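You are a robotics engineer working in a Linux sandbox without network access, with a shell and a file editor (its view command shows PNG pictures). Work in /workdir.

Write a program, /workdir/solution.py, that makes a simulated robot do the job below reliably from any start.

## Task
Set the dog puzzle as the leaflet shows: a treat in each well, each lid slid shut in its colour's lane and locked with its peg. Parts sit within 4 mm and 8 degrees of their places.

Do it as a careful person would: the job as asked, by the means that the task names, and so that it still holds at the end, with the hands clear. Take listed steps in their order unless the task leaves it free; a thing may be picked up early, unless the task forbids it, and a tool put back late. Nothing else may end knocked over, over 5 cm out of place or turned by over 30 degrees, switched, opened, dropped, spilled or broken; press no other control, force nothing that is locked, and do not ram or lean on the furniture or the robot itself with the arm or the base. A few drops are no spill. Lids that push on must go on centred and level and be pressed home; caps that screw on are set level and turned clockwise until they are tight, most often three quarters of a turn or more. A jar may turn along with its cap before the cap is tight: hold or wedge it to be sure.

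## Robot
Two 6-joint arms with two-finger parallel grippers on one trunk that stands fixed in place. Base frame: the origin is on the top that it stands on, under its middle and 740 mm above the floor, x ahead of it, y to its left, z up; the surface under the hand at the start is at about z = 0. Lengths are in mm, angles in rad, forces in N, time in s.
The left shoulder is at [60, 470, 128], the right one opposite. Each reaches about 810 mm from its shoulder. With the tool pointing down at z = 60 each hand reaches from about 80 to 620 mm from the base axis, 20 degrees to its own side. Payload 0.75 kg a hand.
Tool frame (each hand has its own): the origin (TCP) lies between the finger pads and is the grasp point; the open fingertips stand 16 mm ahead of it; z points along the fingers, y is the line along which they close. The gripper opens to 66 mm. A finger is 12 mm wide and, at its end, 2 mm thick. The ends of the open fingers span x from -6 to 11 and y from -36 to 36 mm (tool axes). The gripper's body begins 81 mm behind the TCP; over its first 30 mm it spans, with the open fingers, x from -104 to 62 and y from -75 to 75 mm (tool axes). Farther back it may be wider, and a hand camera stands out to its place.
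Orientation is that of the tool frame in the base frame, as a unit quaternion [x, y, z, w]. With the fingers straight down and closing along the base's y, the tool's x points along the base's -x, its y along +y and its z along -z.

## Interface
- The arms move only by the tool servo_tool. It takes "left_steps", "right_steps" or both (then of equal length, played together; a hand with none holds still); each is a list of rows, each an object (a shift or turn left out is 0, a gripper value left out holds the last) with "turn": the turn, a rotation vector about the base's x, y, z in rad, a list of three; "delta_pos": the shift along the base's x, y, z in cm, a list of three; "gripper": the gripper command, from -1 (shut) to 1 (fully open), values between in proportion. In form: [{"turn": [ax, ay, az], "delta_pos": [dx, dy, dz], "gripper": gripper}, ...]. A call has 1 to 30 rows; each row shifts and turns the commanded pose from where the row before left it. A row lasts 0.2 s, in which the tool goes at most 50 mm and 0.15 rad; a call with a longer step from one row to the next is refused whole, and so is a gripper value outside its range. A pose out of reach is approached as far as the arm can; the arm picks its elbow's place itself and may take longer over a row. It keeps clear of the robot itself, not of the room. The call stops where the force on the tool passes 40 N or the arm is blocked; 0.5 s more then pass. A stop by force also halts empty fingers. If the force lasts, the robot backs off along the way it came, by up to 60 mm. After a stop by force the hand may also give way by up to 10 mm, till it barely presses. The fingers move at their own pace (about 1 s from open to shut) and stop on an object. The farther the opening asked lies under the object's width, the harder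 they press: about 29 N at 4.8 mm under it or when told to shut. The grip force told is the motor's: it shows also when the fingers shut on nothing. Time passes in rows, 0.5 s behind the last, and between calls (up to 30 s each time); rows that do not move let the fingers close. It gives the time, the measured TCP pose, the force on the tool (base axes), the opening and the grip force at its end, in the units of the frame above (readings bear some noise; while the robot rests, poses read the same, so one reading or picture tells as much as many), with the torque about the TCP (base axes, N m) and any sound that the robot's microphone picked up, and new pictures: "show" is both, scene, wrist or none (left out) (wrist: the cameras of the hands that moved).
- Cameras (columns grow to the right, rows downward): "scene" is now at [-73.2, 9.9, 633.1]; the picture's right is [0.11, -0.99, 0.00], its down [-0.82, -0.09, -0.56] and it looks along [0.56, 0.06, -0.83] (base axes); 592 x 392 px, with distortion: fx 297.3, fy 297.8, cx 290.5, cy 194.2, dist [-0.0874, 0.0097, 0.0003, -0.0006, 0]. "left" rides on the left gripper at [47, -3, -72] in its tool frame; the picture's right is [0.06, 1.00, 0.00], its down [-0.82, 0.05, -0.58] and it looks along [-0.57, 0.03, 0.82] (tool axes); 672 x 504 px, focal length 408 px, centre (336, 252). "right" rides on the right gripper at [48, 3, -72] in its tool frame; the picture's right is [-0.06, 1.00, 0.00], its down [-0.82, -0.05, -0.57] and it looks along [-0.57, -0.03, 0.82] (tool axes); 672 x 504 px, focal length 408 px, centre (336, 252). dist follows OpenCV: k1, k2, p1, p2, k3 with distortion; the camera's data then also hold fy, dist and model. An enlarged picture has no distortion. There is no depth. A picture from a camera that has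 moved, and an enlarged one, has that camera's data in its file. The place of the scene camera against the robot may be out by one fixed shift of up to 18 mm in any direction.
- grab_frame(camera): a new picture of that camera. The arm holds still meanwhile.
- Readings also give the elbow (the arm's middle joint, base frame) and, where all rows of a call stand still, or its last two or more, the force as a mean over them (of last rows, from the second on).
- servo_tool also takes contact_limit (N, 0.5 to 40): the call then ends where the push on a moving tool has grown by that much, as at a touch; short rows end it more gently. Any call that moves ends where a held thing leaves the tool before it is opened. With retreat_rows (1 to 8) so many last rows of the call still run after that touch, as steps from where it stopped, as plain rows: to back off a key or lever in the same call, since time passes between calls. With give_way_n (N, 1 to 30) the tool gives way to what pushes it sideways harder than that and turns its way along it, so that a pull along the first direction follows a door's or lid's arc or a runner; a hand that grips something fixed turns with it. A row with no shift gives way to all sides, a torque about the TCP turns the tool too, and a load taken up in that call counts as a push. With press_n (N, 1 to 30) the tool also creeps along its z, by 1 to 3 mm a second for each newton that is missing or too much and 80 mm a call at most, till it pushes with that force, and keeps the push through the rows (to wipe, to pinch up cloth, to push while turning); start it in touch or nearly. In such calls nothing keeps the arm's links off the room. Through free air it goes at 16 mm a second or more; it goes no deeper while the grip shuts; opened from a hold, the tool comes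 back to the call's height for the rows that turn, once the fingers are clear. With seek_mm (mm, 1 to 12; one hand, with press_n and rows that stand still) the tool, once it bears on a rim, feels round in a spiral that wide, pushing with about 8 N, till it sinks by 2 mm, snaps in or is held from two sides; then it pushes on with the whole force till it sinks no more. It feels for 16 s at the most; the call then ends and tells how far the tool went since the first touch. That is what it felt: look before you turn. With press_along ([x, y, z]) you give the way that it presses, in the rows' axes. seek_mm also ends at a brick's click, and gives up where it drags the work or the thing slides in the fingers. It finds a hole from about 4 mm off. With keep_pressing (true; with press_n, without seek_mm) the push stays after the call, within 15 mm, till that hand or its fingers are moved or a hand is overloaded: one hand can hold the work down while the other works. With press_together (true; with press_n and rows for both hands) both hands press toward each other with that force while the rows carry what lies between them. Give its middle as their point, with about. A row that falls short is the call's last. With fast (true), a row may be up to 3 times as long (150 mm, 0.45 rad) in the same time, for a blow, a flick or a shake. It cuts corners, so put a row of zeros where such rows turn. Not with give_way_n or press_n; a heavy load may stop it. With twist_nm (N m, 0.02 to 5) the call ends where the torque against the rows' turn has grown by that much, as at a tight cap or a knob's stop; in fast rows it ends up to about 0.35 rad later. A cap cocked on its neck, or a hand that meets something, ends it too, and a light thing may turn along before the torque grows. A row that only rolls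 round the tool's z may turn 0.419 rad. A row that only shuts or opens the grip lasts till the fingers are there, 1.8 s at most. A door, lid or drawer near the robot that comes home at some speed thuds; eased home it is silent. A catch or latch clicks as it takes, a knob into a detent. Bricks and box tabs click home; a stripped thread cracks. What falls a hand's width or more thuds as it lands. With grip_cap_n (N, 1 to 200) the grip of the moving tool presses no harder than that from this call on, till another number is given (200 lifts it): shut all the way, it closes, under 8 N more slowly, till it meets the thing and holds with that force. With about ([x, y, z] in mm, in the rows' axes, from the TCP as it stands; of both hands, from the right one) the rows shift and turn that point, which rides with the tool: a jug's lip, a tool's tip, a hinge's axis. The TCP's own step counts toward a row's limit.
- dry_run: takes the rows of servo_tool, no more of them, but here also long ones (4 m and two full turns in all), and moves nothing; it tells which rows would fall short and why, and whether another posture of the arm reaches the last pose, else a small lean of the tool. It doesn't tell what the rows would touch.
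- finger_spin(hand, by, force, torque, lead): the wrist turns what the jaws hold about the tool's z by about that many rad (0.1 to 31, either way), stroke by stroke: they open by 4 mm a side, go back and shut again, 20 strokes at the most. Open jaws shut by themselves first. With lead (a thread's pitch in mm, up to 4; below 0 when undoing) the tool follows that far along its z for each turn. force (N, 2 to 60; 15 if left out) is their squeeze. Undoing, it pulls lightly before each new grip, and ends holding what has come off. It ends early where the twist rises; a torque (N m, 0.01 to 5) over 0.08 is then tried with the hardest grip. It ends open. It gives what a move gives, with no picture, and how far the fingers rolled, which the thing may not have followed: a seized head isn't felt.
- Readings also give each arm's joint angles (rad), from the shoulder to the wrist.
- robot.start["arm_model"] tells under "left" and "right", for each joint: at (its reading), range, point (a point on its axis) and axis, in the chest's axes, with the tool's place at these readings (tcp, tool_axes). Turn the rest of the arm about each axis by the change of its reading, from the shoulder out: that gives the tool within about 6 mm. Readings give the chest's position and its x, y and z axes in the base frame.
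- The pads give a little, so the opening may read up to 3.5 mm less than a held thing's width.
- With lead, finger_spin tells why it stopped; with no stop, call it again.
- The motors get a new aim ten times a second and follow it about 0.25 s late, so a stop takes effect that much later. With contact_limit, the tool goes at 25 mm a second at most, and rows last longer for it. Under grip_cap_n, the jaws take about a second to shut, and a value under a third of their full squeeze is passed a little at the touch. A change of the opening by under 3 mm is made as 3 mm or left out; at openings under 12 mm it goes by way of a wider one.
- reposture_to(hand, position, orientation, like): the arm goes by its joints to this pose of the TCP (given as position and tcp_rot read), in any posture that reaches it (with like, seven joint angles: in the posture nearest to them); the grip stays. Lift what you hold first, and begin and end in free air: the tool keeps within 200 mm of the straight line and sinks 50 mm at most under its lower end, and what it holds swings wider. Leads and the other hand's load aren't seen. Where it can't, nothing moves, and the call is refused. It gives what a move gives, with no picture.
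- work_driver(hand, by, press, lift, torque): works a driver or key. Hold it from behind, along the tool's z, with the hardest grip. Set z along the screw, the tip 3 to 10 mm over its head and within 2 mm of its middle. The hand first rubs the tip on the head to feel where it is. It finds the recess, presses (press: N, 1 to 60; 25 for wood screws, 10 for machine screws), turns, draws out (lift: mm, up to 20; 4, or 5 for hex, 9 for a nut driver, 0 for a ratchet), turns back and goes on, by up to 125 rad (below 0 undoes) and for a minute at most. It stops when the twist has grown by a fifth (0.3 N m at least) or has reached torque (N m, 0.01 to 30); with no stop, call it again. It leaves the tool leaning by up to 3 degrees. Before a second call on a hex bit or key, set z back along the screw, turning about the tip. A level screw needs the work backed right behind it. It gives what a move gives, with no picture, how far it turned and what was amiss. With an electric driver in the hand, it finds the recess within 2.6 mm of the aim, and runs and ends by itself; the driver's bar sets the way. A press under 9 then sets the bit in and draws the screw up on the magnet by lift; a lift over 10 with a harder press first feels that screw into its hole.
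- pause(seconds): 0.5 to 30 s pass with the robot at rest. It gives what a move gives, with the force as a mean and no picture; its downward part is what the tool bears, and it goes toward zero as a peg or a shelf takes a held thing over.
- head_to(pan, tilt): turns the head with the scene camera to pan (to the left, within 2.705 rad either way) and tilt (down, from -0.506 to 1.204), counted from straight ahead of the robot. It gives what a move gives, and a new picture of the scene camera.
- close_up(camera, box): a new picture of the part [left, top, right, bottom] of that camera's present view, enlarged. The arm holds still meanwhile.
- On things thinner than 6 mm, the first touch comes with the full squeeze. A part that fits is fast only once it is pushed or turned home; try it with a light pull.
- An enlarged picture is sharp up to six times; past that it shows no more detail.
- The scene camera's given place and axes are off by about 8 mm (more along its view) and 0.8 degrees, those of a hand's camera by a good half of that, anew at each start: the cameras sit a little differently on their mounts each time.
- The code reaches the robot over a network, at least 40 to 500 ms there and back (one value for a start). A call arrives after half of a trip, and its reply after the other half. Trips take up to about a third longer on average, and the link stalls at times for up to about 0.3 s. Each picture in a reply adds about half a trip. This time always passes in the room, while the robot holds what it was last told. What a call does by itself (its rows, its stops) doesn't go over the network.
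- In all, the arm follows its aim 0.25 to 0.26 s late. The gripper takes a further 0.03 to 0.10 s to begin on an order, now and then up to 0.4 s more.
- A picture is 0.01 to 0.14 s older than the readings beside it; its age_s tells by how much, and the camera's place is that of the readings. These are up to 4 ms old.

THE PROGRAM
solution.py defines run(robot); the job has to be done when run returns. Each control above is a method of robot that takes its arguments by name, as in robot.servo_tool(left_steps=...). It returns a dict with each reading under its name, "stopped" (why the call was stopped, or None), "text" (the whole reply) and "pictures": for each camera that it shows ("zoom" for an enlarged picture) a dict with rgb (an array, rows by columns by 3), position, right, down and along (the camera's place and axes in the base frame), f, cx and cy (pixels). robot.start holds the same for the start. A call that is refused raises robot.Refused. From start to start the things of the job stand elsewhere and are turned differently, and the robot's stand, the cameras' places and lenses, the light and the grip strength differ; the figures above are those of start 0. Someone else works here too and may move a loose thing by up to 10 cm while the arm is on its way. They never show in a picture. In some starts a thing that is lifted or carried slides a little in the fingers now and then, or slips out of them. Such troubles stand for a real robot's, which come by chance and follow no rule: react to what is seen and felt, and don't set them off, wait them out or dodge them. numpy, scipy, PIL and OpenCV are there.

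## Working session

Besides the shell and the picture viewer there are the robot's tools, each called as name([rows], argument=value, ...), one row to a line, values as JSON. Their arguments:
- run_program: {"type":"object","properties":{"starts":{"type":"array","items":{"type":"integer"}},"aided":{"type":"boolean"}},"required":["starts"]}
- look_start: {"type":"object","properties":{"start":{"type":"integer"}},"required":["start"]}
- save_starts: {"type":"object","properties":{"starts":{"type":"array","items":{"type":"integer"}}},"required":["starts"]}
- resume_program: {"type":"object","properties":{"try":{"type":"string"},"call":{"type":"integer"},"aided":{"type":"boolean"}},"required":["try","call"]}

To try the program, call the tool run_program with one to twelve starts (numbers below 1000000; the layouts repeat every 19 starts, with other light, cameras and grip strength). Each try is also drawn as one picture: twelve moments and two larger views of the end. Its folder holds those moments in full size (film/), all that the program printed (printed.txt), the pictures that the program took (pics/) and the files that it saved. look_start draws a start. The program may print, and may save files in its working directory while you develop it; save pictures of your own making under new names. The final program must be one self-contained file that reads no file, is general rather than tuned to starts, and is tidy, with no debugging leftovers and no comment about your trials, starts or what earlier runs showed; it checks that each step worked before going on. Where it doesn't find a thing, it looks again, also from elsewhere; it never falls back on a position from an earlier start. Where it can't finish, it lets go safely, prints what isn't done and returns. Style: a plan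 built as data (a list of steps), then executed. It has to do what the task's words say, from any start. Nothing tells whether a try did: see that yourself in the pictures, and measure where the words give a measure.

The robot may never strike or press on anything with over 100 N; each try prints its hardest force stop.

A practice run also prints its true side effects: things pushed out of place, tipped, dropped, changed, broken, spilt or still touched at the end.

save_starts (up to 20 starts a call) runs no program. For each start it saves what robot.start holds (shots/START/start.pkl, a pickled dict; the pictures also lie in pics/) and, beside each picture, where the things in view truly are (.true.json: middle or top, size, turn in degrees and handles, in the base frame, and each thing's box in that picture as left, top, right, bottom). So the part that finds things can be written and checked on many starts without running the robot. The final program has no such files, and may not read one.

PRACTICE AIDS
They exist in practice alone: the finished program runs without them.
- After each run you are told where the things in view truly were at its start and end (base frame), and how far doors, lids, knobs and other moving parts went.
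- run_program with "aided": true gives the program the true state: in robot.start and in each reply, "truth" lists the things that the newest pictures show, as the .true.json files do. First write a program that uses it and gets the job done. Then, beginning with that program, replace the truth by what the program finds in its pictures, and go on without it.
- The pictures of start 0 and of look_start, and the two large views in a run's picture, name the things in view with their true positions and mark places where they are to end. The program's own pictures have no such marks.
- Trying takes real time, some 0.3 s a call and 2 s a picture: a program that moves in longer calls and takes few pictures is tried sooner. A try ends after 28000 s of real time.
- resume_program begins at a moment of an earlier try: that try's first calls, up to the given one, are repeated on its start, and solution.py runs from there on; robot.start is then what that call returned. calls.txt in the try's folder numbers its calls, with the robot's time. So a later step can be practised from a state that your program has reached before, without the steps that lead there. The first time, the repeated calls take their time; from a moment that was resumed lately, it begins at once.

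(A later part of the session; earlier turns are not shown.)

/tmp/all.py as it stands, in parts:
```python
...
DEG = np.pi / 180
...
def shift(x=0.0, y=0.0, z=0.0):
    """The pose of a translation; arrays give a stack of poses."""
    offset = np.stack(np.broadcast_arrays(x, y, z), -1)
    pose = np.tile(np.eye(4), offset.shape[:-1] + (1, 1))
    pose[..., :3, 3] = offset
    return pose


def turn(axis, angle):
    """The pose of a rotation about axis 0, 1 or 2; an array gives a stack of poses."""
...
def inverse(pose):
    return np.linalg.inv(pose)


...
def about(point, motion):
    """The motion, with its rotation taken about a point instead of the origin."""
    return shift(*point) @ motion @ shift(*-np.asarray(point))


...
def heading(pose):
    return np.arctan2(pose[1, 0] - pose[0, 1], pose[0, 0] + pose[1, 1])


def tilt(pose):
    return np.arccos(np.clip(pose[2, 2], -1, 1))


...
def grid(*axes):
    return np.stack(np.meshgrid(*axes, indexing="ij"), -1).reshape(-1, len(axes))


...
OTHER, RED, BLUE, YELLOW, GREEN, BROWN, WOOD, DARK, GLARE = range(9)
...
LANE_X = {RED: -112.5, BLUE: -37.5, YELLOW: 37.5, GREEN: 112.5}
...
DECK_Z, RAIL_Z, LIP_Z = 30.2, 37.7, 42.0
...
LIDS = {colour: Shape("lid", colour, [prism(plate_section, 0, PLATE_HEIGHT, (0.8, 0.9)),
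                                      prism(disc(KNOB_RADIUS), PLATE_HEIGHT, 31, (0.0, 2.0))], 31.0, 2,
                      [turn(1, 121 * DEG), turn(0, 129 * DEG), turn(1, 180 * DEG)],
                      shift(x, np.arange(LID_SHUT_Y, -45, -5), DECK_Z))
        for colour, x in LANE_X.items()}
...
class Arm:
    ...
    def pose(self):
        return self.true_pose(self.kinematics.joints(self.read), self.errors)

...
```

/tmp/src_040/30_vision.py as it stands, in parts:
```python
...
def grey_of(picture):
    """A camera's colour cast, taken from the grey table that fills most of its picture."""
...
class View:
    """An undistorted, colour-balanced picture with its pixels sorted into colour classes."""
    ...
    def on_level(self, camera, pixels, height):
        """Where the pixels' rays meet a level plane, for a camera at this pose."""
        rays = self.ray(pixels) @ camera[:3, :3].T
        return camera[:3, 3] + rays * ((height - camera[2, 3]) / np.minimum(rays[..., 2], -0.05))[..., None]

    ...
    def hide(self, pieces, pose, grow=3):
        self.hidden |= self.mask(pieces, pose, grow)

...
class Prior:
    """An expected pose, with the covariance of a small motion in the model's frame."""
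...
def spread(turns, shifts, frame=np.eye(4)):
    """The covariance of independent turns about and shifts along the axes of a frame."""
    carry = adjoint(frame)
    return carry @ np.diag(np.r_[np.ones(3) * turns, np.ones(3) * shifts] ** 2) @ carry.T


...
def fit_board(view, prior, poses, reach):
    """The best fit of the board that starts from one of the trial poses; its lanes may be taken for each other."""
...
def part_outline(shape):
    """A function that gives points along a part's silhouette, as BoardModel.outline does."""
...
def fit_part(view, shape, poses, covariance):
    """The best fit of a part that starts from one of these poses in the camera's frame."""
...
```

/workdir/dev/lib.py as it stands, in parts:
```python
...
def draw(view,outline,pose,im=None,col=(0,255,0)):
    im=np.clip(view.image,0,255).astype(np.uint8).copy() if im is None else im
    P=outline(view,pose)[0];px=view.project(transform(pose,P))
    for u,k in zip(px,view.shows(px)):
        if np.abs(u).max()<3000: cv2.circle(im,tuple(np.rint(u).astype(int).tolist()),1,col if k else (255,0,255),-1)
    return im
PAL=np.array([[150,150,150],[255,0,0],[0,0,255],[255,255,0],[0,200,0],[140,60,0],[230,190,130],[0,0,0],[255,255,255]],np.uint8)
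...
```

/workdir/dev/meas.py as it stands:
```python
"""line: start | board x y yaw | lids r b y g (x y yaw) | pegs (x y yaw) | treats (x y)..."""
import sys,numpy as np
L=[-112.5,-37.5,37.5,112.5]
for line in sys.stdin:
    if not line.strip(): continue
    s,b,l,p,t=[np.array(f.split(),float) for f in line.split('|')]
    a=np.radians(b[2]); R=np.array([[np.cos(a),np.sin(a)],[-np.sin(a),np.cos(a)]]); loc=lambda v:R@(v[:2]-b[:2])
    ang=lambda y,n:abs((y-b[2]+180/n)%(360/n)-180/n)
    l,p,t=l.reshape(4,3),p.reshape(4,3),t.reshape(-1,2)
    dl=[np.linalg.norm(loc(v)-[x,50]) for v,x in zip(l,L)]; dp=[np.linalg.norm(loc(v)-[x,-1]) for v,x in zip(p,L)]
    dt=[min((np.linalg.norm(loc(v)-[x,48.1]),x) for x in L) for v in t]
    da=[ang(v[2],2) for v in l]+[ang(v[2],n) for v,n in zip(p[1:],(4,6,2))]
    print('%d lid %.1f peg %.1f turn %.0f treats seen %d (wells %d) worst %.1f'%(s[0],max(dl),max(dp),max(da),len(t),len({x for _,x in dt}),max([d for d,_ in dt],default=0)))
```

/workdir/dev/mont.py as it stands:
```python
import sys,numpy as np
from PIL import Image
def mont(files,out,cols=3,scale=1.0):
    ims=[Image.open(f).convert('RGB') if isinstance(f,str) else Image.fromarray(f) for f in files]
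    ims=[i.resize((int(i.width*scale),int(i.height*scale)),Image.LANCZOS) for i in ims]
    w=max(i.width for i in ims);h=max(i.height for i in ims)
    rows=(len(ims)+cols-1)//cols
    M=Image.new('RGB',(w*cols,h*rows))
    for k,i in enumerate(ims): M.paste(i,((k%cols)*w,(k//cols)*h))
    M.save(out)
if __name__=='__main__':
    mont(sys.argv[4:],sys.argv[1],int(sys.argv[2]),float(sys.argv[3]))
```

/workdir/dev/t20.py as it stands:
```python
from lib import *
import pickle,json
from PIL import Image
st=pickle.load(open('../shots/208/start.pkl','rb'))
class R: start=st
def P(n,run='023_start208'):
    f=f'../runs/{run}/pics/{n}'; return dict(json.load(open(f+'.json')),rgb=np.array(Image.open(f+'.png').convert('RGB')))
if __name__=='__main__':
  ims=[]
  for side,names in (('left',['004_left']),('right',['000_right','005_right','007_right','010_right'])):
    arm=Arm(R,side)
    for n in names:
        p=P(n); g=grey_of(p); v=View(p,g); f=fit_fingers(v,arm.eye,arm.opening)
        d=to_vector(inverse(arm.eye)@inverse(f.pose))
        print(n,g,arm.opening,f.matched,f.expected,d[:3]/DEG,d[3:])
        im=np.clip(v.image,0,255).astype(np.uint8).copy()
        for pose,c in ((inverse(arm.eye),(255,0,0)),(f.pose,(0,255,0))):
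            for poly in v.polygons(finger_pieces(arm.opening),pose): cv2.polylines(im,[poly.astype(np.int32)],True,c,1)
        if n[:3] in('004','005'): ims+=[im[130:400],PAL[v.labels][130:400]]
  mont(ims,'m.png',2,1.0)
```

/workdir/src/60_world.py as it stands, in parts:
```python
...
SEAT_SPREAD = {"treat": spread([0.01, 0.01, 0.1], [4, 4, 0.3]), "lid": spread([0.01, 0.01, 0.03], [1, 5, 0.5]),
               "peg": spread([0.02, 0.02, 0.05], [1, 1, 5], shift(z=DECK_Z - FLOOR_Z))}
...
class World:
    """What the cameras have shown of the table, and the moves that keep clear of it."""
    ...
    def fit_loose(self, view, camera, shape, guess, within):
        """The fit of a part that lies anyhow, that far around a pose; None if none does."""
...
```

```bash
cd /workdir && python dev/meas.py <<'EOF'
600|360 -49 -88|406 65 92 408 -10 -88 411 -85 -88 414 -160 -88|354 63 107 358 -12 -88 360 -87 152 363 -161 92|
601|171 13 91|123 -100 -89 122 -26 91 121 50 -89 120 124 -89|174 -99 113 173 -25 -179 172 50 151 170 126 91|124 -100
602|320 -99 8|201 -66 -172 276 -55 8 350 -44 8 425 -34 8|209 -117 -3 283 -106 98 357 -95 128 431 -84 -172|350 -47 425 -36
603|322 -35 -94|381 72 86 375 -1 86 369 -76 -94 364 -151 -94|330 76 -79 324 2 -5 319 -73 -34 313 -147 -94|
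604|409 5 84|348 -101 84 355 -26 -96 363 47 84 371 123 -96|398 -106 -135 405 -32 174 413 43 -156 421 117 83|372 122 365 48
605|359 36 73|279 -57 -107 301 15 -107 321 86 73 343 158 73|327 -72 -104 348 -1 -17 371 72 14 392 143 -107|281 -58
606|341 -10 4|226 32 -176 301 37 -176 376 42 -176 451 48 -176|229 -19 -9 304 -14 -85 379 -9 4 454 -3 4|225 29 301 35
607|268 47 22|145 51 22 215 79 22 284 107 -158 353 135 22|164 3 -87 234 33 22 304 61 -158 373 88 22|285 105 353 134
608|366 -55 -100|435 49 -100 422 -26 80 410 -99 80 397 -174 80|385 56 -59 372 -18 -99 359 -92 -100 347 -166 -99|433 49
609|325 128 -89|372 242 -89 374 167 -89 375 92 -89 377 16 -89|320 240 146 323 165 -178 325 91 -89 327 16 -89|
610|251 -2 -15|156 75 165 228 56 165 301 37 165 373 17 -15|142 25 43 215 7 -105 287 -13 165 359 -31 164|299 35 227 56 372 16
611|348 52 -87|393 166 93 396 92 -87 400 18 93 404 -57 93|342 165 90 345 90 3 349 15 93 352 -61 93|
EOF
ls runs/044_start604; ls runs/044_start604/film | head -20; grep -ciE "thud|left the tool|slipp" runs/044_start6*/calls.txt; head -c 600 runs/044_start604/calls.txt
```

```text
600 lid 0.7 peg 1.1 turn 0 treats seen 0 (wells 0) worst 0.0
601 lid 1.1 peg 0.8 turn 0 treats seen 1 (wells 1) worst 0.9
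602 lid 1.1 peg 1.4 turn 0 treats seen 2 (wells 2) worst 1.0
603 lid 2.2 peg 1.7 turn 1 treats seen 0 (wells 0) worst 0.0
604 lid 1.1 peg 1.2 turn 1 treats seen 2 (wells 2) worst 0.9
605 lid 1.2 peg 1.3 turn 1 treats seen 1 (wells 1) worst 1.0
606 lid 1.3 peg 0.8 turn 1 treats seen 2 (wells 2) worst 1.2
607 lid 0.8 peg 1.2 turn 0 treats seen 2 (wells 2) worst 1.3
608 lid 2.1 peg 1.6 turn 1 treats seen 1 (wells 1) worst 1.6
609 lid 1.2 peg 2.1 turn 1 treats seen 0 (wells 0) worst 0.0
610 lid 0.9 peg 1.2 turn 1 treats seen 3 (wells 3) worst 1.8
611 lid 1.4 peg 1.1 turn 0 treats seen 0 (wells 0) worst 0.0
calls.txt
film
film.png
pics
printed.txt
solution.py
00_0s.png
01_61s.png
02_102s.png
03_156s.png
04_243s.png
05_380s.png
06_534s.png
07_656s.png
08_766s.png
09_904s.png
10_1057s.png
11_1264s.png
runs/044_start600/calls.txt:0
runs/044_start601/calls.txt:0
runs/044_start602/calls.txt:0
runs/044_start603/calls.txt:0
runs/044_start604/calls.txt:0
runs/044_start605/calls.txt:0
runs/044_start606/calls.txt:0
runs/044_start607/calls.txt:0
runs/044_start608/calls.txt:0
runs/044_start609/calls.txt:0
runs/044_start610/calls.txt:0
runs/044_start611/calls.txt:0
1 4.8 s servo_tool
2 8.9 s servo_tool
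3 9.2 s grab_frame
4 10.5 s grab_frame
5 13.1 s head_to
6 14.2 s close_up
7 18.2 s head_to
8 19.2 s close_up
9 26.5 s servo_tool
10 27.0 s grab_frame
11 34.8 s servo_tool
12 37.1 s servo_tool
13 37.5 s grab_frame
14 45.4 s servo_tool
15 52.4 s servo_tool
16 54.8 s servo_tool
17 55.2 s grab_frame
18 60.8 s servo_tool
19 61.2 s grab_frame
20 68.4 s servo_tool
21 73.3 s servo_tool
22 73.7 s grab_frame
23 81.9 s servo_tool
24 83.4 s servo_tool
25 83.8 s grab_frame
26 91.9 s servo_tool
27 96.8 s servo_tool
28 97.2 s grab_frame
29 102.4 s servo_tool
30 102.8 s g
```

View /workdir/runs/044_start604/film.png

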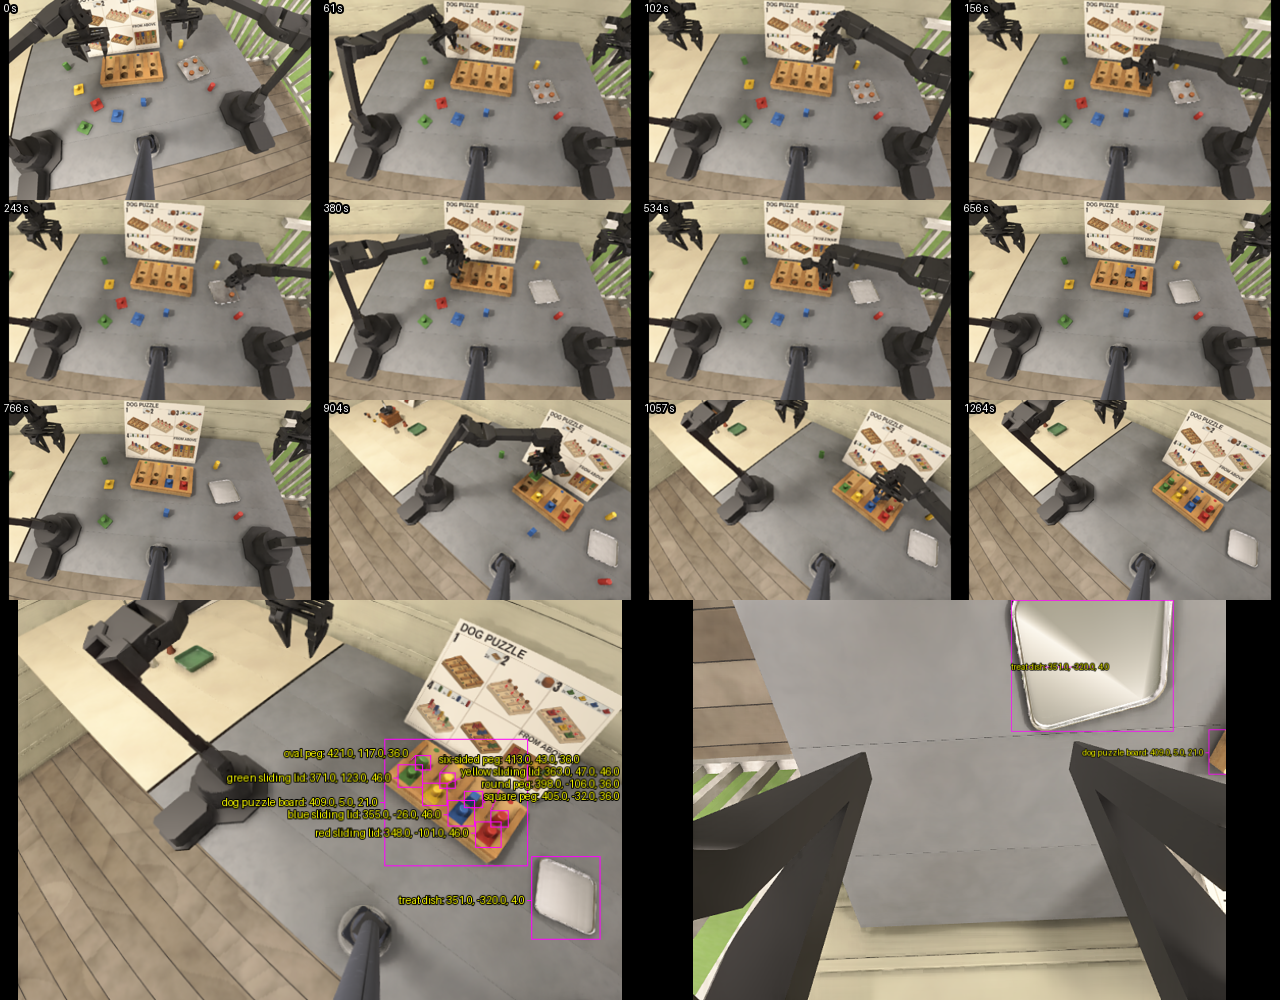

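```bash
cd /workdir/runs/044_start604 && python - <<'EOF'
import os,re
t={int(l.split()[0]):float(l.split()[1]) for l in open('calls.txt') if l[0].isdigit()}
fs=[f for f in sorted(os.listdir('pics')) if f.endswith('.png') and 'true' not in f]
sel=[(f,t.get(int(f[:3]),0)) for f in fs if 590<t.get(int(f[:3]),0)<770]
print(sel)
open('/tmp/sel.txt','w').write(' '.join('/workdir/runs/044_start604/pics/'+f for f,_ in sel if 'left' in f or 'right' in f))
EOF
cd /workdir/dev && python mont.py m.png 5 0.4 $(cat /tmp/sel.txt)
```

```text
[('296_right.png', 613.6), ('300_left.png', 624.9), ('308_right.png', 653.1), ('316_right.png', 680.4), ('318_right.png', 682.1), ('323_right.png', 691.7), ('338_right.png', 713.5), ('340_scene.png', 715.5), ('341_zoom.png', 722.0), ('342_scene.png', 722.4), ('345_right.png', 728.8), ('347_right.png', 732.4), ('349_scene.png', 736.2), ('350_zoom.png', 738.1), ('351_scene.png', 740.0), ('354_right.png', 744.3), ('357_right.png', 748.4), ('360_right.png', 752.1)]
```

View /workdir/dev/m.png

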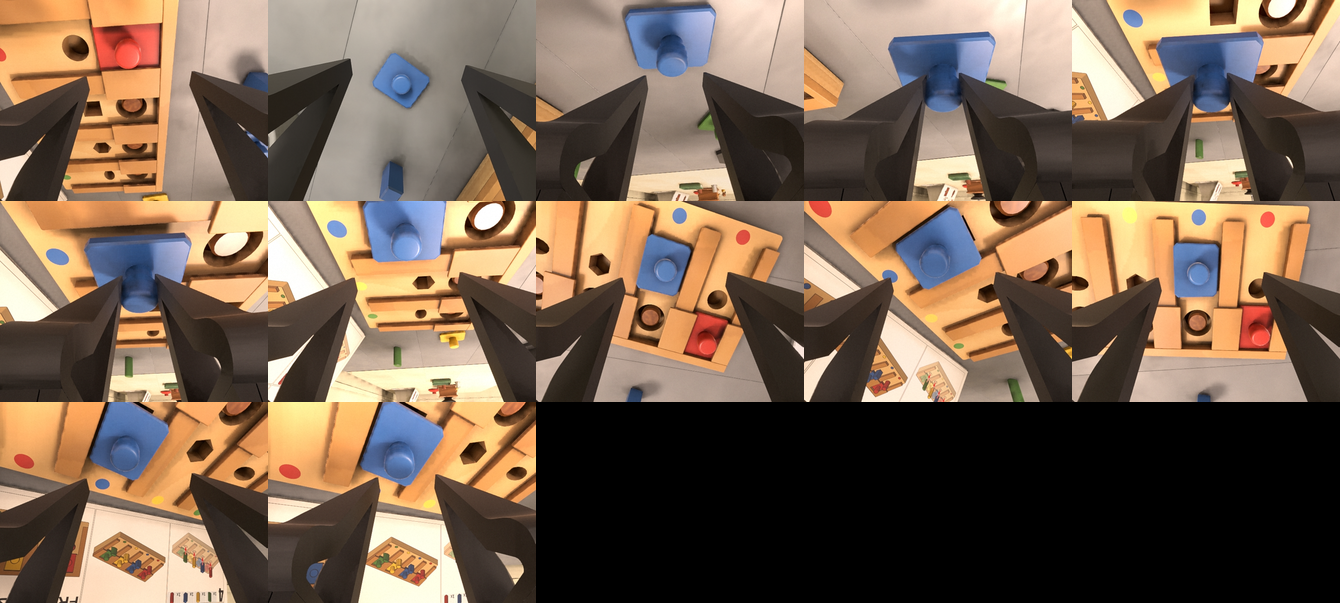

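```bash
cd /workdir/runs/044_start604 && ls pics | grep -E "^(3[6-9]|4[0-3])[0-9]_.*png" | tr '\n' ' '; cd /workdir/dev && python mont.py m.png 5 0.4 $(ls ../runs/044_start604/pics/*.png | grep -E "/(36[1-9]|3[7-9][0-9]|4[0-2][0-9])_(left|right).png" | head -15)
```

```text
360_right.png 368_right.png 370_right.png 374_right.png 383_right.png 385_right.png 404_right.png 406_scene.png 407_zoom.png 408_scene.png 409_scene.png 412_right.png 416_left.png 421_left.png 427_left.png 430_left.png 433_left.png 
```

View /workdir/dev/m.png

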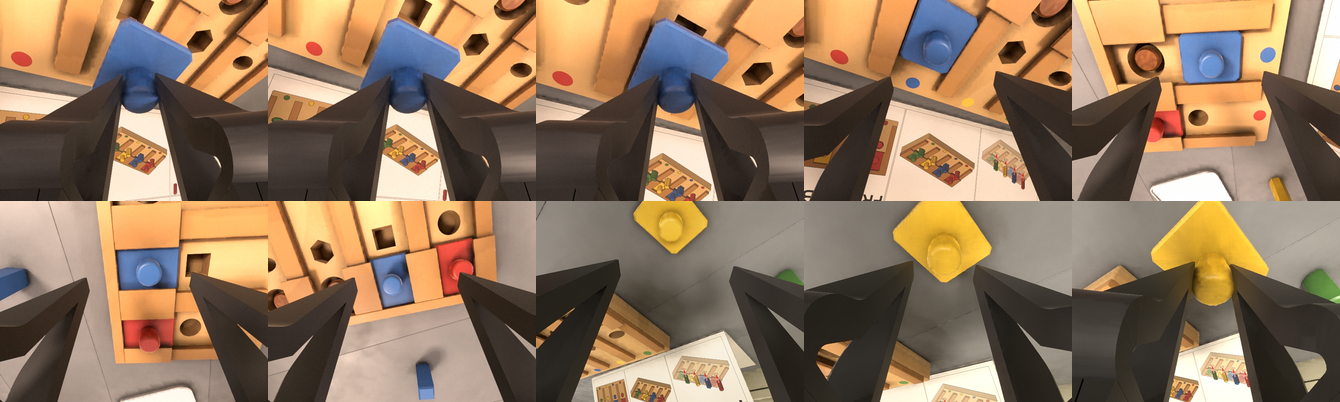

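```bash
cd /workdir/dev && sed -n '/^def fit_part/,/^def best_fit/p' ../src/30_vision.py | head -60; sed -n '/^def best_fit/,/^$/p' ../src/30_vision.py; cat > t32.py <<'EOF'
from t20 import *
run='044_start604'; g=grey_of(P('004_right',run)) if glob.glob(f'../runs/{run}/pics/004_right.png') else grey_of(P('000_right',run))
board=shift(409,5)@turn(2,84*DEG)
v=View(P('404_right',run),g); cam=v.read
focus=v.on_level(cam,v.centre-[0,60],DECK_Z)
poses=[inverse(cam)@about(focus,turn(2,yaw*DEG)@shift(z=z))@board for yaw,z in grid(np.arange(-15,16,3),[-24,-8,8,24])]
e=inverse(cam)@board
f=fit_board(v,Prior(e,spread(0.1,20,inverse(e))),poses,100); print('board',f.matched,f.expected)
cam=board@inverse(f.pose); v.board=f.pose
st604=shift(LANE_X[RED],50,DECK_Z)
v.hide(LIDS[RED].pieces,f.pose@st604,3)
w=World.__new__(World); w.board=board; w.parts=[]
sh=LIDS[BLUE]; ims=[]
for y in (50,45,40):
    s=fit_part(v,sh,[v.board@shift(LANE_X[BLUE],y,DECK_Z)],SEAT_SPREAD['lid']); p=inverse(f.pose)@s.pose
    print('seat',y,s.matched,s.expected,'%.2f'%s.merit,p[:3,3])
    if y==50: ims.append(draw(v,part_outline(sh),s.pose))
guess=board@shift(LANE_X[BLUE],50,DECK_Z)
l=w.fit_loose(v,cam,sh,guess,100)
if l: p=inverse(f.pose)@l.pose; print('loose',l.matched,l.expected,'%.2f'%l.merit,p[:3,3],tilt(p)/DEG,heading(p)/DEG); ims.append(draw(v,part_outline(sh),l.pose))
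ims.append(PAL[v.labels])
mont([i[60:330,230:520] for i in ims],'m.png',3,1.5)
EOF
python t32.py
```

```text
def fit_part(view, shape, poses, covariance):
    """The best fit of a part that starts from one of these poses in the camera's frame."""
    fits = [fit_edges(view, part_outline(shape), part_rater, pose, Prior(pose, covariance), radii)
            for pose in poses for radii in ((4, 3, 2), (10, 7, 5, 3, 2, 2))]
    for fit in fits:
        fit.matched = int(fit.matched * min(1.0, painted(view, shape, fit.pose) / 0.3)) if fit.matched > 12 else 0
    return max(fits, key=lambda fit: fit.score)


def best_fit(fits, least):
    return max((fit for fit in fits if fit.merit > least), key=lambda fit: fit.merit, default=None)

board 189 353
seat 50 34 64 0.49 [-37.5   49.96  30.37]
seat 45 33 66 0.46 [-37.67  48.91  30.21]
seat 40 21 78 0.25 [-36.91  42.02  30.14]
loose 56 64 0.81 [-38.25  49.53  25.47] 2.5317387472482573 0.13157218748291483
```

View /workdir/dev/m.png

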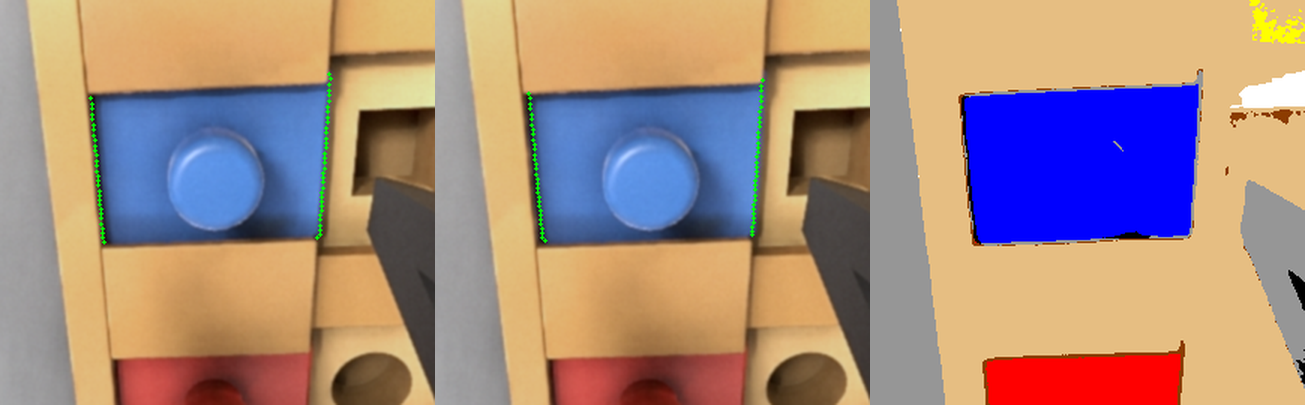

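run_program(starts=[612,613,614,615,616,617,618,619,620,621,622,623])

```text
start 612: the program ran to its end; ended at 1035 s after 662 calls; force stops 0; side effects: none; picture: runs/045_start612/film.png
truly, at the start (base frame, mm): dog puzzle board middle [354.0, 22.0, 21.0], turned -15.0 degrees; dog treat middle [285.0, -238.0, 12.0], turned -86.0 degrees; red sliding lid middle [412.0, 428.0, 16.0], turned -179.0 degrees; round peg middle [439.0, -208.0, 26.0], turned -114.0 degrees; dog treat middle [290.0, -298.0, 12.0], turned -86.0 degrees; blue sliding lid middle [322.0, 263.0, 16.0], turned -164.0 degrees; square peg middle [242.0, 414.0, 26.0], turned 80.0 degrees; dog treat middle [345.0, -233.0, 12.0], turned -86.0 degrees; yellow sliding lid middle [302.0, 397.0, 16.0], turned -5.0 degrees; six-sided peg middle [47.0, -108.0, 26.0], turned -42.0 degrees; dog treat middle [349.0, -293.0, 12.0], turned -86.0 degrees; green sliding lid middle [487.0, 266.0, 16.0], turned 137.0 degrees; oval peg middle [258.0, 242.0, 26.0], turned -169.0 degrees; treat dish middle [317.0, -266.0, 4.0], turned -86.0 degrees; leaflet middle [660.0, 152.0, 133.0], turned -91.0 degrees
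truly, at the end (base frame, mm): dog puzzle board middle [354.0, 22.0, 21.0], turned -15.0 degrees; dog treat middle [332.0, 78.0, 18.0], turned -149.0 degrees; red sliding lid middle [260.0, 100.0, 46.0], turned 165.0 degrees; round peg middle [245.0, 50.0, 36.0], turned -70.0 degrees; blue sliding lid middle [332.0, 80.0, 46.0], turned -15.0 degrees; square peg middle [317.0, 32.0, 36.0], turned 165.0 degrees; dog treat middle [258.0, 98.0, 18.0], turned -6.0 degrees; yellow sliding lid middle [404.0, 60.0, 46.0], turned -15.0 degrees; six-sided peg middle [389.0, 11.0, 36.0], turned -75.0 degrees; green sliding lid middle [477.0, 40.0, 46.0], turned 165.0 degrees; oval peg middle [462.0, -8.0, 36.0], turned -16.0 degrees; treat dish middle [317.0, -266.0, 4.0], turned -86.0 degrees
The puzzle is set.

start 613: the program ran to its end; ended at 1038 s after 586 calls; force stops 0; side effects: none; picture: runs/045_start613/film.png
truly, at the start (base frame, mm): dog puzzle board middle [244.0, -10.0, 21.0], turned -90.0 degrees; dog treat middle [329.0, -245.0, 12.0], turned -116.0 degrees; red sliding lid middle [152.0, 361.0, 16.0], turned -171.0 degrees; round peg middle [383.0, -108.0, 26.0], turned 158.0 degrees; dog treat middle [303.0, -299.0, 12.0], turned -116.0 degrees; blue sliding lid middle [-65.0, 173.0, 16.0], turned 6.0 degrees; square peg middle [157.0, 191.0, 26.0], turned -110.0 degrees; dog treat middle [383.0, -272.0, 12.0], turned -116.0 degrees; yellow sliding lid middle [262.0, 261.0, 16.0], turned -33.0 degrees; six-sided peg middle [97.0, -43.0, 26.0], turned -79.0 degrees; dog treat middle [357.0, -326.0, 12.0], turned -116.0 degrees; green sliding lid middle [55.0, 94.0, 16.0], turned 66.0 degrees; oval peg middle [414.0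, 149.0, 26.0], turned 157.0 degrees; leaflet middle [554.0, -101.0, 133.0], turned -91.0 degrees; treat dish middle [343.0, -285.0, 4.0], turned -116.0 degrees
truly, at the end (base frame, mm): dog puzzle board middle [244.0, -10.0, 21.0], turned -90.0 degrees; red sliding lid middle [294.0, 103.0, 46.0], turned 90.0 degrees; round peg middle [243.0, 102.0, 36.0], turned -171.0 degrees; blue sliding lid middle [294.0, 28.0, 46.0], turned 90.0 degrees; square peg middle [242.0, 28.0, 36.0], turned 90.0 degrees; yellow sliding lid middle [294.0, -48.0, 46.0], turned -90.0 degrees; six-sided peg middle [243.0, -47.0, 36.0], turned -90.0 degrees; green sliding lid middle [294.0, -123.0, 46.0], turned 90.0 degrees; oval peg middle [242.0, -123.0, 36.0], turned 89.0 degrees; treat dish middle [343.0, -285.0, 4.0], turned -116.0 degrees; leaflet middle [554.0, -101.0, 133.0], turned -91.0 degrees
The puzzle is set.

start 614: the program ran to its end; ended at 1044 s after 618 calls; force stops 0; side effects: none; picture: runs/045_start614/film.png
truly, at the start (base frame, mm): dog puzzle board middle [294.0, -10.0, 21.0], turned -90.0 degrees; dog treat middle [201.0, -269.0, 12.0], turned -80.0 degrees; red sliding lid middle [364.0, 205.0, 16.0], turned -47.0 degrees; round peg middle [433.0, 47.0, 26.0], turned -77.0 degrees; dog treat middle [212.0, -328.0, 12.0], turned -80.0 degrees; blue sliding lid middle [337.0, 303.0, 16.0], turned -162.0 degrees; square peg middle [152.0, 28.0, 26.0], turned -94.0 degrees; dog treat middle [260.0, -259.0, 12.0], turned -80.0 degrees; yellow sliding lid middle [213.0, 244.0, 16.0], turned -45.0 degrees; six-sided peg middle [119.0, -294.0, 26.0], turned -102.0 degrees; dog treat middle [271.0, -318.0, 12.0], turned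 -80.0 degrees; green sliding lid middle [233.0, 374.0, 16.0], turned -65.0 degrees; oval peg middle [139.0, 174.0, 26.0], turned 15.0 degrees; treat dish middle [236.0, -294.0, 4.0], turned -80.0 degrees; leaflet middle [594.0, -30.0, 133.0], turned -90.0 degrees
truly, at the end (base frame, mm): dog puzzle board middle [294.0, -10.0, 21.0], turned -90.0 degrees; dog treat middle [342.0, 28.0, 18.0], turned -171.0 degrees; red sliding lid middle [343.0, 103.0, 46.0], turned 90.0 degrees; round peg middle [293.0, 103.0, 36.0], turned -106.0 degrees; dog treat middle [342.0, -123.0, 18.0], turned -35.0 degrees; blue sliding lid middle [344.0, 29.0, 46.0], turned -90.0 degrees; square peg middle [292.0, 28.0, 36.0], turned 0.0 degrees; dog treat middle [340.0, 105.0, 18.0], turned -7.0 degrees; yellow sliding lid middle [344.0, -47.0, 46.0], turned -90.0 degrees; six-sided peg middle [293.0, -47.0, 36.0], turned -150.0 degrees; dog treat middle [342.0, -47.0, 18.0], turned -153.0 degrees; green sliding lid middle [344.0, -121.0, 46.0], turned 90.0 degrees; oval peg middle [294.0, -122.0, 36.0], turned -90.0 degrees; treat dish middle [236.0, -294.0, 4.0], turned -80.0 degrees
While trying to lay the red lid into its lane: the red lid is not where it was.
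The puzzle is set.

start 615: the program ran to its end; ended at 1395 s after 689 calls; force stops 0; side effects: none; picture: runs/045_start615/film.png
truly, at the start (base frame, mm): dog puzzle board middle [358.0, 104.0, 21.0], turned 176.0 degrees; dog treat middle [265.0, -191.0, 12.0], turned -87.0 degrees; red sliding lid middle [396.0, 451.0, 16.0], turned 11.0 degrees; round peg middle [517.0, -146.0, 26.0], turned 109.0 degrees; dog treat middle [269.0, -251.0, 12.0], turned -87.0 degrees; blue sliding lid middle [173.0, 313.0, 16.0], turned -21.0 degrees; square peg middle [124.0, 223.0, 26.0], turned 174.0 degrees; dog treat middle [325.0, -188.0, 12.0], turned -87.0 degrees; yellow sliding lid middle [220.0, 445.0, 16.0], turned 75.0 degrees; six-sided peg middle [430.0, -57.0, 26.0], turned 84.0 degrees; dog treat middle [328.0, -248.0, 12.0], turned -87.0 degrees; green sliding lid middle [578.0, 324.0, 16.0], turned -27.0 degrees; oval peg middle [320.0, -58.0, 26.0], turned 147.0 degrees; treat dish middle [297.0, -220.0, 4.0], turned -87.0 degrees; leaflet middle [653.0, 39.0, 133.0], turned -91.0 degrees
truly, at the end (base frame, mm): dog puzzle board middle [358.0, 104.0, 21.0], turned 176.0 degrees; red sliding lid middle [466.0, 46.0, 46.0], turned -4.0 degrees; round peg middle [471.0, 97.0, 36.0], turned -166.0 degrees; blue sliding lid middle [392.0, 51.0, 46.0], turned -4.0 degrees; square peg middle [395.0, 103.0, 36.0], turned -93.0 degrees; yellow sliding lid middle [318.0, 56.0, 46.0], turned 176.0 degrees; six-sided peg middle [321.0, 107.0, 36.0], turned 116.0 degrees; green sliding lid middle [242.0, 62.0, 46.0], turned 176.0 degrees; oval peg middle [247.0, 113.0, 36.0], turned -5.0 degrees; treat dish middle [297.0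, -220.0, 4.0], turned -87.0 degrees
The puzzle is set.

start 616: the program ran to its end; ended at 1159 s after 597 calls; force stops 0; side effects: none; picture: runs/045_start616/film.png
truly, at the start (base frame, mm): dog puzzle board middle [347.0, -80.0, 21.0], turned 15.0 degrees; dog treat middle [344.0, -338.0, 12.0], turned -81.0 degrees; red sliding lid middle [374.0, 366.0, 16.0], turned -41.0 degrees; round peg middle [119.0, -220.0, 26.0], turned 95.0 degrees; dog treat middle [354.0, -397.0, 12.0], turned -81.0 degrees; blue sliding lid middle [435.0, 178.0, 16.0], turned -69.0 degrees; square peg middle [85.0, 164.0, 26.0], turned -120.0 degrees; dog treat middle [404.0, -329.0, 12.0], turned -81.0 degrees; yellow sliding lid middle [190.0, 148.0, 16.0], turned -158.0 degrees; six-sided peg middle [123.0, -44.0, 26.0], turned -174.0 degrees; dog treat middle [413.0, -388.0, 12.0], turned -81.0 degrees; green sliding lid middle [313.0, 123.0, 16.0], turned 7.0 degrees; oval peg middle [392.0, 250.0, 26.0], turned 61.0 degrees; treat dish middle [379.0, -363.0, 4.0], turned -81.0 degrees; leaflet middle [667.0, -62.0, 133.0], turned -88.0 degrees
truly, at the end (base frame, mm): dog puzzle board middle [347.0, -81.0, 21.0], turned 15.0 degrees; dog treat middle [298.0, -44.0, 18.0], turned 27.0 degrees; red sliding lid middle [225.0, -61.0, 46.0], turned 15.0 degrees; round peg middle [239.0, -110.0, 36.0], turned 66.0 degrees; dog treat middle [442.0, -5.0, 18.0], turned -84.0 degrees; blue sliding lid middle [298.0, -42.0, 46.0], turned 15.0 degrees; square peg middle [311.0, -91.0, 36.0], turned 15.0 degrees; dog treat middle [226.0, -62.0, 18.0], turned 142.0 degrees; yellow sliding lid middle [371.0, -23.0, 46.0], turned -165.0 degrees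; six-sided peg middle [384.0, -72.0, 36.0], turned 134.0 degrees; dog treat middle [370.0, -24.0, 18.0], turned -90.0 degrees; green sliding lid middle [442.0, -4.0, 46.0], turned 15.0 degrees; oval peg middle [456.0, -54.0, 36.0], turned 15.0 degrees; treat dish middle [379.0, -363.0, 4.0], turned -81.0 degrees
The puzzle is set.

start 617: the program ran to its end; ended at 1034 s after 661 calls; force stops 0; side effects: none; picture: runs/045_start617/film.png
truly, at the start (base frame, mm): dog puzzle board middle [361.0, -124.0, 21.0], turned -179.0 degrees; dog treat middle [363.0, -334.0, 12.0], turned -99.0 degrees; red sliding lid middle [359.0, 201.0, 16.0], turned 98.0 degrees; round peg middle [132.0, -110.0, 26.0], turned -86.0 degrees; dog treat middle [353.0, -393.0, 12.0], turned -99.0 degrees; blue sliding lid middle [579.0, 169.0, 16.0], turned -101.0 degrees; square peg middle [345.0, 97.0, 26.0], turned -111.0 degrees; dog treat middle [422.0, -344.0, 12.0], turned -99.0 degrees; yellow sliding lid middle [467.0, 46.0, 16.0], turned -72.0 degrees; six-sided peg middle [238.0, -332.0, 26.0], turned 112.0 degrees; dog treat middle [412.0, -403.0, 12.0], turned -99.0 degrees; green sliding lid middle [253.0, 82.0, 16.0], turned -126.0 degrees; oval peg middle [307.0, 291.0, 26.0], turned 6.0 degrees; treat dish middle [388.0, -368.0, 4.0], turned -99.0 degrees; leaflet middle [664.0, -125.0, 133.0], turned -88.0 degrees
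truly, at the end (base frame, mm): dog puzzle board middle [361.0, -124.0, 21.0], turned -179.0 degrees; dog treat middle [475.0, -171.0, 18.0], turned -5.0 degrees; red sliding lid middle [476.0, -172.0, 46.0], turned 1.0 degrees; round peg middle [474.0, -121.0, 36.0], turned -160.0 degrees; dog treat middle [324.0, -173.0, 18.0], turned -52.0 degrees; blue sliding lid middle [400.0, -174.0, 46.0], turned 1.0 degrees; square peg middle [398.0, -122.0, 36.0], turned -89.0 degrees; dog treat middle [398.0, -173.0, 18.0], turned -8.0 degrees; yellow sliding lid middle [325.0, -175.0, 46.0], turned 1.0 degrees; six-sided peg middle [323.0, -125.0, 36.0], turned 61.0 degrees; dog treat middle [249.0, -175.0, 18.0], turned 173.0 degrees; green sliding lid middle [250.0, -177.0, 46.0], turned 1.0 degrees; oval peg middle [249.0, -126.0, 36.0], turned -179.0 degrees; treat dish middle [388.0, -368.0, 4.0], turned -99.0 degrees
The puzzle is set.

start 618: the program ran to its end; ended at 970 s after 588 calls; force stops 0; side effects: none; picture: runs/045_start618/film.png
truly, at the start (base frame, mm): dog puzzle board middle [310.0, -34.0, 21.0], turned -89.0 degrees; dog treat middle [281.0, -303.0, 12.0], turned -81.0 degrees; red sliding lid middle [280.0, 184.0, 16.0], turned 4.0 degrees; round peg middle [189.0, -291.0, 26.0], turned -19.0 degrees; dog treat middle [290.0, -362.0, 12.0], turned -81.0 degrees; blue sliding lid middle [-12.0, 257.0, 16.0], turned 8.0 degrees; square peg middle [441.0, 137.0, 26.0], turned -80.0 degrees; dog treat middle [340.0, -294.0, 12.0], turned -81.0 degrees; yellow sliding lid middle [445.0, 261.0, 16.0], turned -77.0 degrees; six-sided peg middle [476.0, -142.0, 26.0], turned 167.0 degrees; dog treat middle [350.0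, -353.0, 12.0], turned -81.0 degrees; green sliding lid middle [138.0, 94.0, 16.0], turned -77.0 degrees; oval peg middle [442.0, 26.0, 26.0], turned -70.0 degrees; leaflet middle [615.0, 17.0, 133.0], turned -88.0 degrees; treat dish middle [315.0, -328.0, 4.0], turned -81.0 degrees
truly, at the end (base frame, mm): dog puzzle board middle [310.0, -34.0, 21.0], turned -89.0 degrees; dog treat middle [358.0, 4.0, 18.0], turned -21.0 degrees; red sliding lid middle [359.0, 79.0, 46.0], turned -89.0 degrees; round peg middle [308.0, 79.0, 36.0], turned 118.0 degrees; dog treat middle [360.0, -146.0, 18.0], turned -81.0 degrees; blue sliding lid middle [360.0, 3.0, 46.0], turned 91.0 degrees; square peg middle [309.0, 3.0, 36.0], turned -89.0 degrees; dog treat middle [358.0, 79.0, 18.0], turned 143.0 degrees; yellow sliding lid middle [360.0, -72.0, 46.0], turned -89.0 degrees; six-sided peg middle [309.0, -72.0, 36.0], turned 151.0 degrees; dog treat middle [359.0, -70.0, 18.0], turned 144.0 degrees; green sliding lid middle [361.0, -146.0, 46.0], turned -89.0 degrees; oval peg middle [311.0, -146.0, 36.0], turned -89.0 degrees; treat dish middle [315.0, -328.0, 4.0], turned -81.0 degrees
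While trying to lay the red lid into its lane: the red lid is not where it was.
The puzzle is set.

start 619: the program ran to its end; ended at 1076 s after 572 calls; force stops 0; side effects: none; picture: runs/045_start619/film.png
truly, at the start (base frame, mm): dog puzzle board middle [360.0, -49.0, 21.0], turned -88.0 degrees; dog treat middle [354.0, -341.0, 12.0], turned -85.0 degrees; red sliding lid middle [116.0, -17.0, 16.0], turned 48.0 degrees; round peg middle [270.0, -376.0, 26.0], turned -54.0 degrees; dog treat middle [360.0, -400.0, 12.0], turned -85.0 degrees; blue sliding lid middle [291.0, 211.0, 16.0], turned 61.0 degrees; square peg middle [216.0, 76.0, 26.0], turned -104.0 degrees; dog treat middle [414.0, -335.0, 12.0], turned -85.0 degrees; yellow sliding lid middle [147.0, 296.0, 16.0], turned 68.0 degrees; six-sided peg middle [520.0, -304.0, 26.0], turned 81.0 degrees; dog treat middle [419.0, -395.0, 12.0], turned -85.0 degrees; green sliding lid middle [501.0, -28.0, 16.0], turned 6.0 degrees; oval peg middle [174.0, -169.0, 26.0], turned 143.0 degrees; treat dish middle [387.0, -368.0, 4.0], turned -85.0 degrees; leaflet middle [662.0, -70.0, 133.0], turned -86.0 degrees
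truly, at the end (base frame, mm): dog puzzle board middle [360.0, -50.0, 21.0], turned -88.0 degrees; red sliding lid middle [406.0, 63.0, 46.0], turned 92.0 degrees; round peg middle [355.0, 62.0, 36.0], turned 111.0 degrees; blue sliding lid middle [408.0, -12.0, 46.0], turned -88.0 degrees; square peg middle [358.0, -12.0, 36.0], turned 2.0 degrees; yellow sliding lid middle [410.0, -87.0, 46.0], turned -88.0 degrees; six-sided peg middle [360.0, -88.0, 36.0], turned 32.0 degrees; green sliding lid middle [413.0, -160.0, 46.0], turned 92.0 degrees; oval peg middle [363.0, -162.0, 36.0], turned 91.0 degrees; treat dish middle [387.0, -368.0, 4.0], turned -85.0 degrees
The puzzle is set.

start 620: the program ran to its end; ended at 942 s after 550 calls; force stops 0; side effects: none; picture: runs/045_start620/film.png
truly, at the start (base frame, mm): dog puzzle board middle [172.0, 13.0, 21.0], turned 91.0 degrees; dog treat middle [301.0, -215.0, 12.0], turned -118.0 degrees; red sliding lid middle [368.0, 35.0, 16.0], turned -94.0 degrees; round peg middle [415.0, -116.0, 26.0], turned -133.0 degrees; dog treat middle [273.0, -268.0, 12.0], turned -118.0 degrees; blue sliding lid middle [130.0, 301.0, 16.0], turned -85.0 degrees; square peg middle [437.0, 180.0, 26.0], turned -43.0 degrees; dog treat middle [354.0, -243.0, 12.0], turned -118.0 degrees; yellow sliding lid middle [428.0, 350.0, 16.0], turned -24.0 degrees; six-sided peg middle [481.0, -251.0, 26.0], turned 34.0 degrees; dog treat middle [326.0, -296.0, 12.0], turned -118.0 degrees; green sliding lid middle [332.0, 203.0, 16.0], turned -88.0 degrees; oval peg middle [309.0, 326.0, 26.0], turned -115.0 degrees; treat dish middle [313.0, -256.0, 4.0], turned -118.0 degrees; leaflet middle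 [668.0, 12.0, 133.0], turned -89.0 degrees
truly, at the end (base frame, mm): dog puzzle board middle [172.0, 13.0, 21.0], turned 91.0 degrees; dog treat middle [125.0, -100.0, 18.0], turned -57.0 degrees; red sliding lid middle [124.0, -99.0, 46.0], turned -89.0 degrees; round peg middle [174.0, -99.0, 36.0], turned 139.0 degrees; blue sliding lid middle [122.0, -26.0, 46.0], turned 91.0 degrees; square peg middle [173.0, -24.0, 36.0], turned -179.0 degrees; yellow sliding lid middle [121.0, 51.0, 46.0], turned 91.0 degrees; six-sided peg middle [172.0, 51.0, 36.0], turned 151.0 degrees; green sliding lid middle [120.0, 124.0, 46.0], turned -89.0 degrees; oval peg middle [170.0, 126.0, 36.0], turned -90.0 degrees; treat dish middle [313.0, -256.0, 4.0], turned -118.0 degrees
The puzzle is set.

start 621: the program ran to its end; ended at 1052 s after 620 calls; force stops 0; side effects: none; picture: runs/045_start621/film.png
truly, at the start (base frame, mm): dog puzzle board middle [320.0, -99.0, 21.0], turned 8.0 degrees; dog treat middle [385.0, -311.0, 12.0], turned -92.0 degrees; red sliding lid middle [240.0, 117.0, 16.0], turned -47.0 degrees; round peg middle [289.0, -359.0, 26.0], turned -25.0 degrees; dog treat middle [383.0, -371.0, 12.0], turned -92.0 degrees; blue sliding lid middle [399.0, 163.0, 16.0], turned -29.0 degrees; square peg middle [80.0, 26.0, 26.0], turned -20.0 degrees; dog treat middle [445.0, -313.0, 12.0], turned -92.0 degrees; yellow sliding lid middle [293.0, 395.0, 16.0], turned -86.0 degrees; six-sided peg middle [520.0, -275.0, 26.0], turned -178.0 degrees; dog treat middle [443.0, -373.0, 12.0], turned -92.0 degrees; green sliding lid middle [149.0, 315.0, 16.0], turned 64.0 degrees; oval peg middle [406.0, 81.0, 26.0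], turned -127.0 degrees; treat dish middle [414.0, -342.0, 4.0], turned -92.0 degrees; leaflet middle [653.0, -127.0, 133.0], turned -92.0 degrees
truly, at the end (base frame, mm): dog puzzle board middle [320.0, -99.0, 21.0], turned 8.0 degrees; red sliding lid middle [201.0, -66.0, 46.0], turned -172.0 degrees; round peg middle [209.0, -117.0, 36.0], turned -63.0 degrees; dog treat middle [351.0, -46.0, 18.0], turned -38.0 degrees; blue sliding lid middle [276.0, -55.0, 46.0], turned 8.0 degrees; square peg middle [283.0, -106.0, 36.0], turned 98.0 degrees; yellow sliding lid middle [350.0, -44.0, 46.0], turned -172.0 degrees; six-sided peg middle [357.0, -95.0, 36.0], turned 128.0 degrees; dog treat middle [424.0, -37.0, 18.0], turned 70.0 degrees; green sliding lid middle [424.0, -34.0, 46.0], turned 8.0 degrees; oval peg middle [432.0, -84.0, 36.0], turned -171.0 degrees; treat dish middle [414.0, -342.0, 4.0], turned -92.0 degrees
While trying to lay the yellow lid into its lane: the right arm stopped: stopped in row 10 (right hand): the held thing left the tool; the commanded pose is now the measured one.
The puzzle is set.

start 622: the program ran to its end; ended at 1056 s after 629 calls; force stops 0; side effects: none; picture: runs/045_start622/film.png
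truly, at the start (base frame, mm): dog puzzle board middle [323.0, -36.0, 21.0], turned -94.0 degrees; dog treat middle [246.0, -295.0, 12.0], turned -91.0 degrees; red sliding lid middle [510.0, 284.0, 16.0], turned 174.0 degrees; round peg middle [184.0, -137.0, 26.0], turned -77.0 degrees; dog treat middle [245.0, -355.0, 12.0], turned -91.0 degrees; blue sliding lid middle [116.0, 32.0, 16.0], turned 33.0 degrees; square peg middle [401.0, 217.0, 26.0], turned -69.0 degrees; dog treat middle [306.0, -296.0, 12.0], turned -91.0 degrees; yellow sliding lid middle [503.0, 82.0, 16.0], turned -34.0 degrees; six-sided peg middle [512.0, -143.0, 26.0], turned -156.0 degrees; dog treat middle [305.0, -356.0, 12.0], turned -91.0 degrees; green sliding lid middle [412.0, 366.0, 16.0], turned 98.0 degrees; oval peg middle [313.0, 178.0, 26.0], turned 63.0 degrees; treat dish middle [276.0, -326.0, 4.0], turned -91.0 degrees; leaflet middle [658.0, -31.0, 133.0], turned -91.0 degrees
truly, at the end (base frame, mm): dog puzzle board middle [323.0, -36.0, 21.0], turned -94.0 degrees; red sliding lid middle [382.0, 73.0, 46.0], turned 86.0 degrees; round peg middle [331.0, 76.0, 36.0], turned -81.0 degrees; blue sliding lid middle [376.0, -2.0, 46.0], turned -94.0 degrees; square peg middle [324.0, 2.0, 36.0], turned -4.0 degrees; yellow sliding lid middle [370.0, -77.0, 46.0], turned -94.0 degrees; six-sided peg middle [319.0, -73.0, 36.0], turned -35.0 degrees; green sliding lid middle [364.0, -151.0, 46.0], turned -94.0 degrees; oval peg middle [313.0, -148.0, 36.0], turned 85.0 degrees; treat dish middle [276.0, -326.0, 4.0], turned -91.0 degrees
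The puzzle is set.

start 623: the program ran to its end; ended at 945 s after 624 calls; force stops 0; side effects: none; picture: runs/045_start623/film.png
truly, at the start (base frame, mm): dog puzzle board middle [409.0, 5.0, 21.0], turned 84.0 degrees; dog treat middle [315.0, -297.0, 12.0], turned -77.0 degrees; red sliding lid middle [242.0, 203.0, 16.0], turned -69.0 degrees; round peg middle [204.0, -359.0, 26.0], turned 97.0 degrees; dog treat middle [329.0, -356.0, 12.0], turned -77.0 degrees; blue sliding lid middle [164.0, 110.0, 16.0], turned -106.0 degrees; square peg middle [195.0, -21.0, 26.0], turned -103.0 degrees; dog treat middle [373.0, -284.0, 12.0], turned -77.0 degrees; yellow sliding lid middle [351.0, 294.0, 16.0], turned 95.0 degrees; six-sided peg middle [515.0, -296.0, 26.0], turned 160.0 degrees; dog treat middle [387.0, -342.0, 12.0], turned -77.0 degrees; green sliding lid middle [140.0, 263.0, 16.0], turned -32.0 degrees; oval peg middle [502.0, 357.0, 26.0], turned -64.0 degrees; treat dish middle [351.0, -320.0, 4.0], turned -77.0 degrees; leaflet middle [645.0, 28.0, 133.0], turned -93.0 degrees
truly, at the end (base frame, mm): dog puzzle board middle [409.0, 5.0, 21.0], turned 84.0 degrees; red sliding lid middle [348.0, -101.0, 46.0], turned -96.0 degrees; round peg middle [398.0, -107.0, 36.0], turned -134.0 degrees; blue sliding lid middle [355.0, -26.0, 46.0], turned -96.0 degrees; square peg middle [406.0, -31.0, 36.0], turned -96.0 degrees; yellow sliding lid middle [363.0, 47.0, 46.0], turned 84.0 degrees; six-sided peg middle [413.0, 43.0, 36.0], turned -156.0 degrees; green sliding lid middle [371.0, 122.0, 46.0], turned 84.0 degrees; oval peg middle [421.0, 117.0, 36.0], turned -96.0 degrees; treat dish middle [351.0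, -320.0, 4.0], turned -77.0 degrees
The puzzle is set.
```

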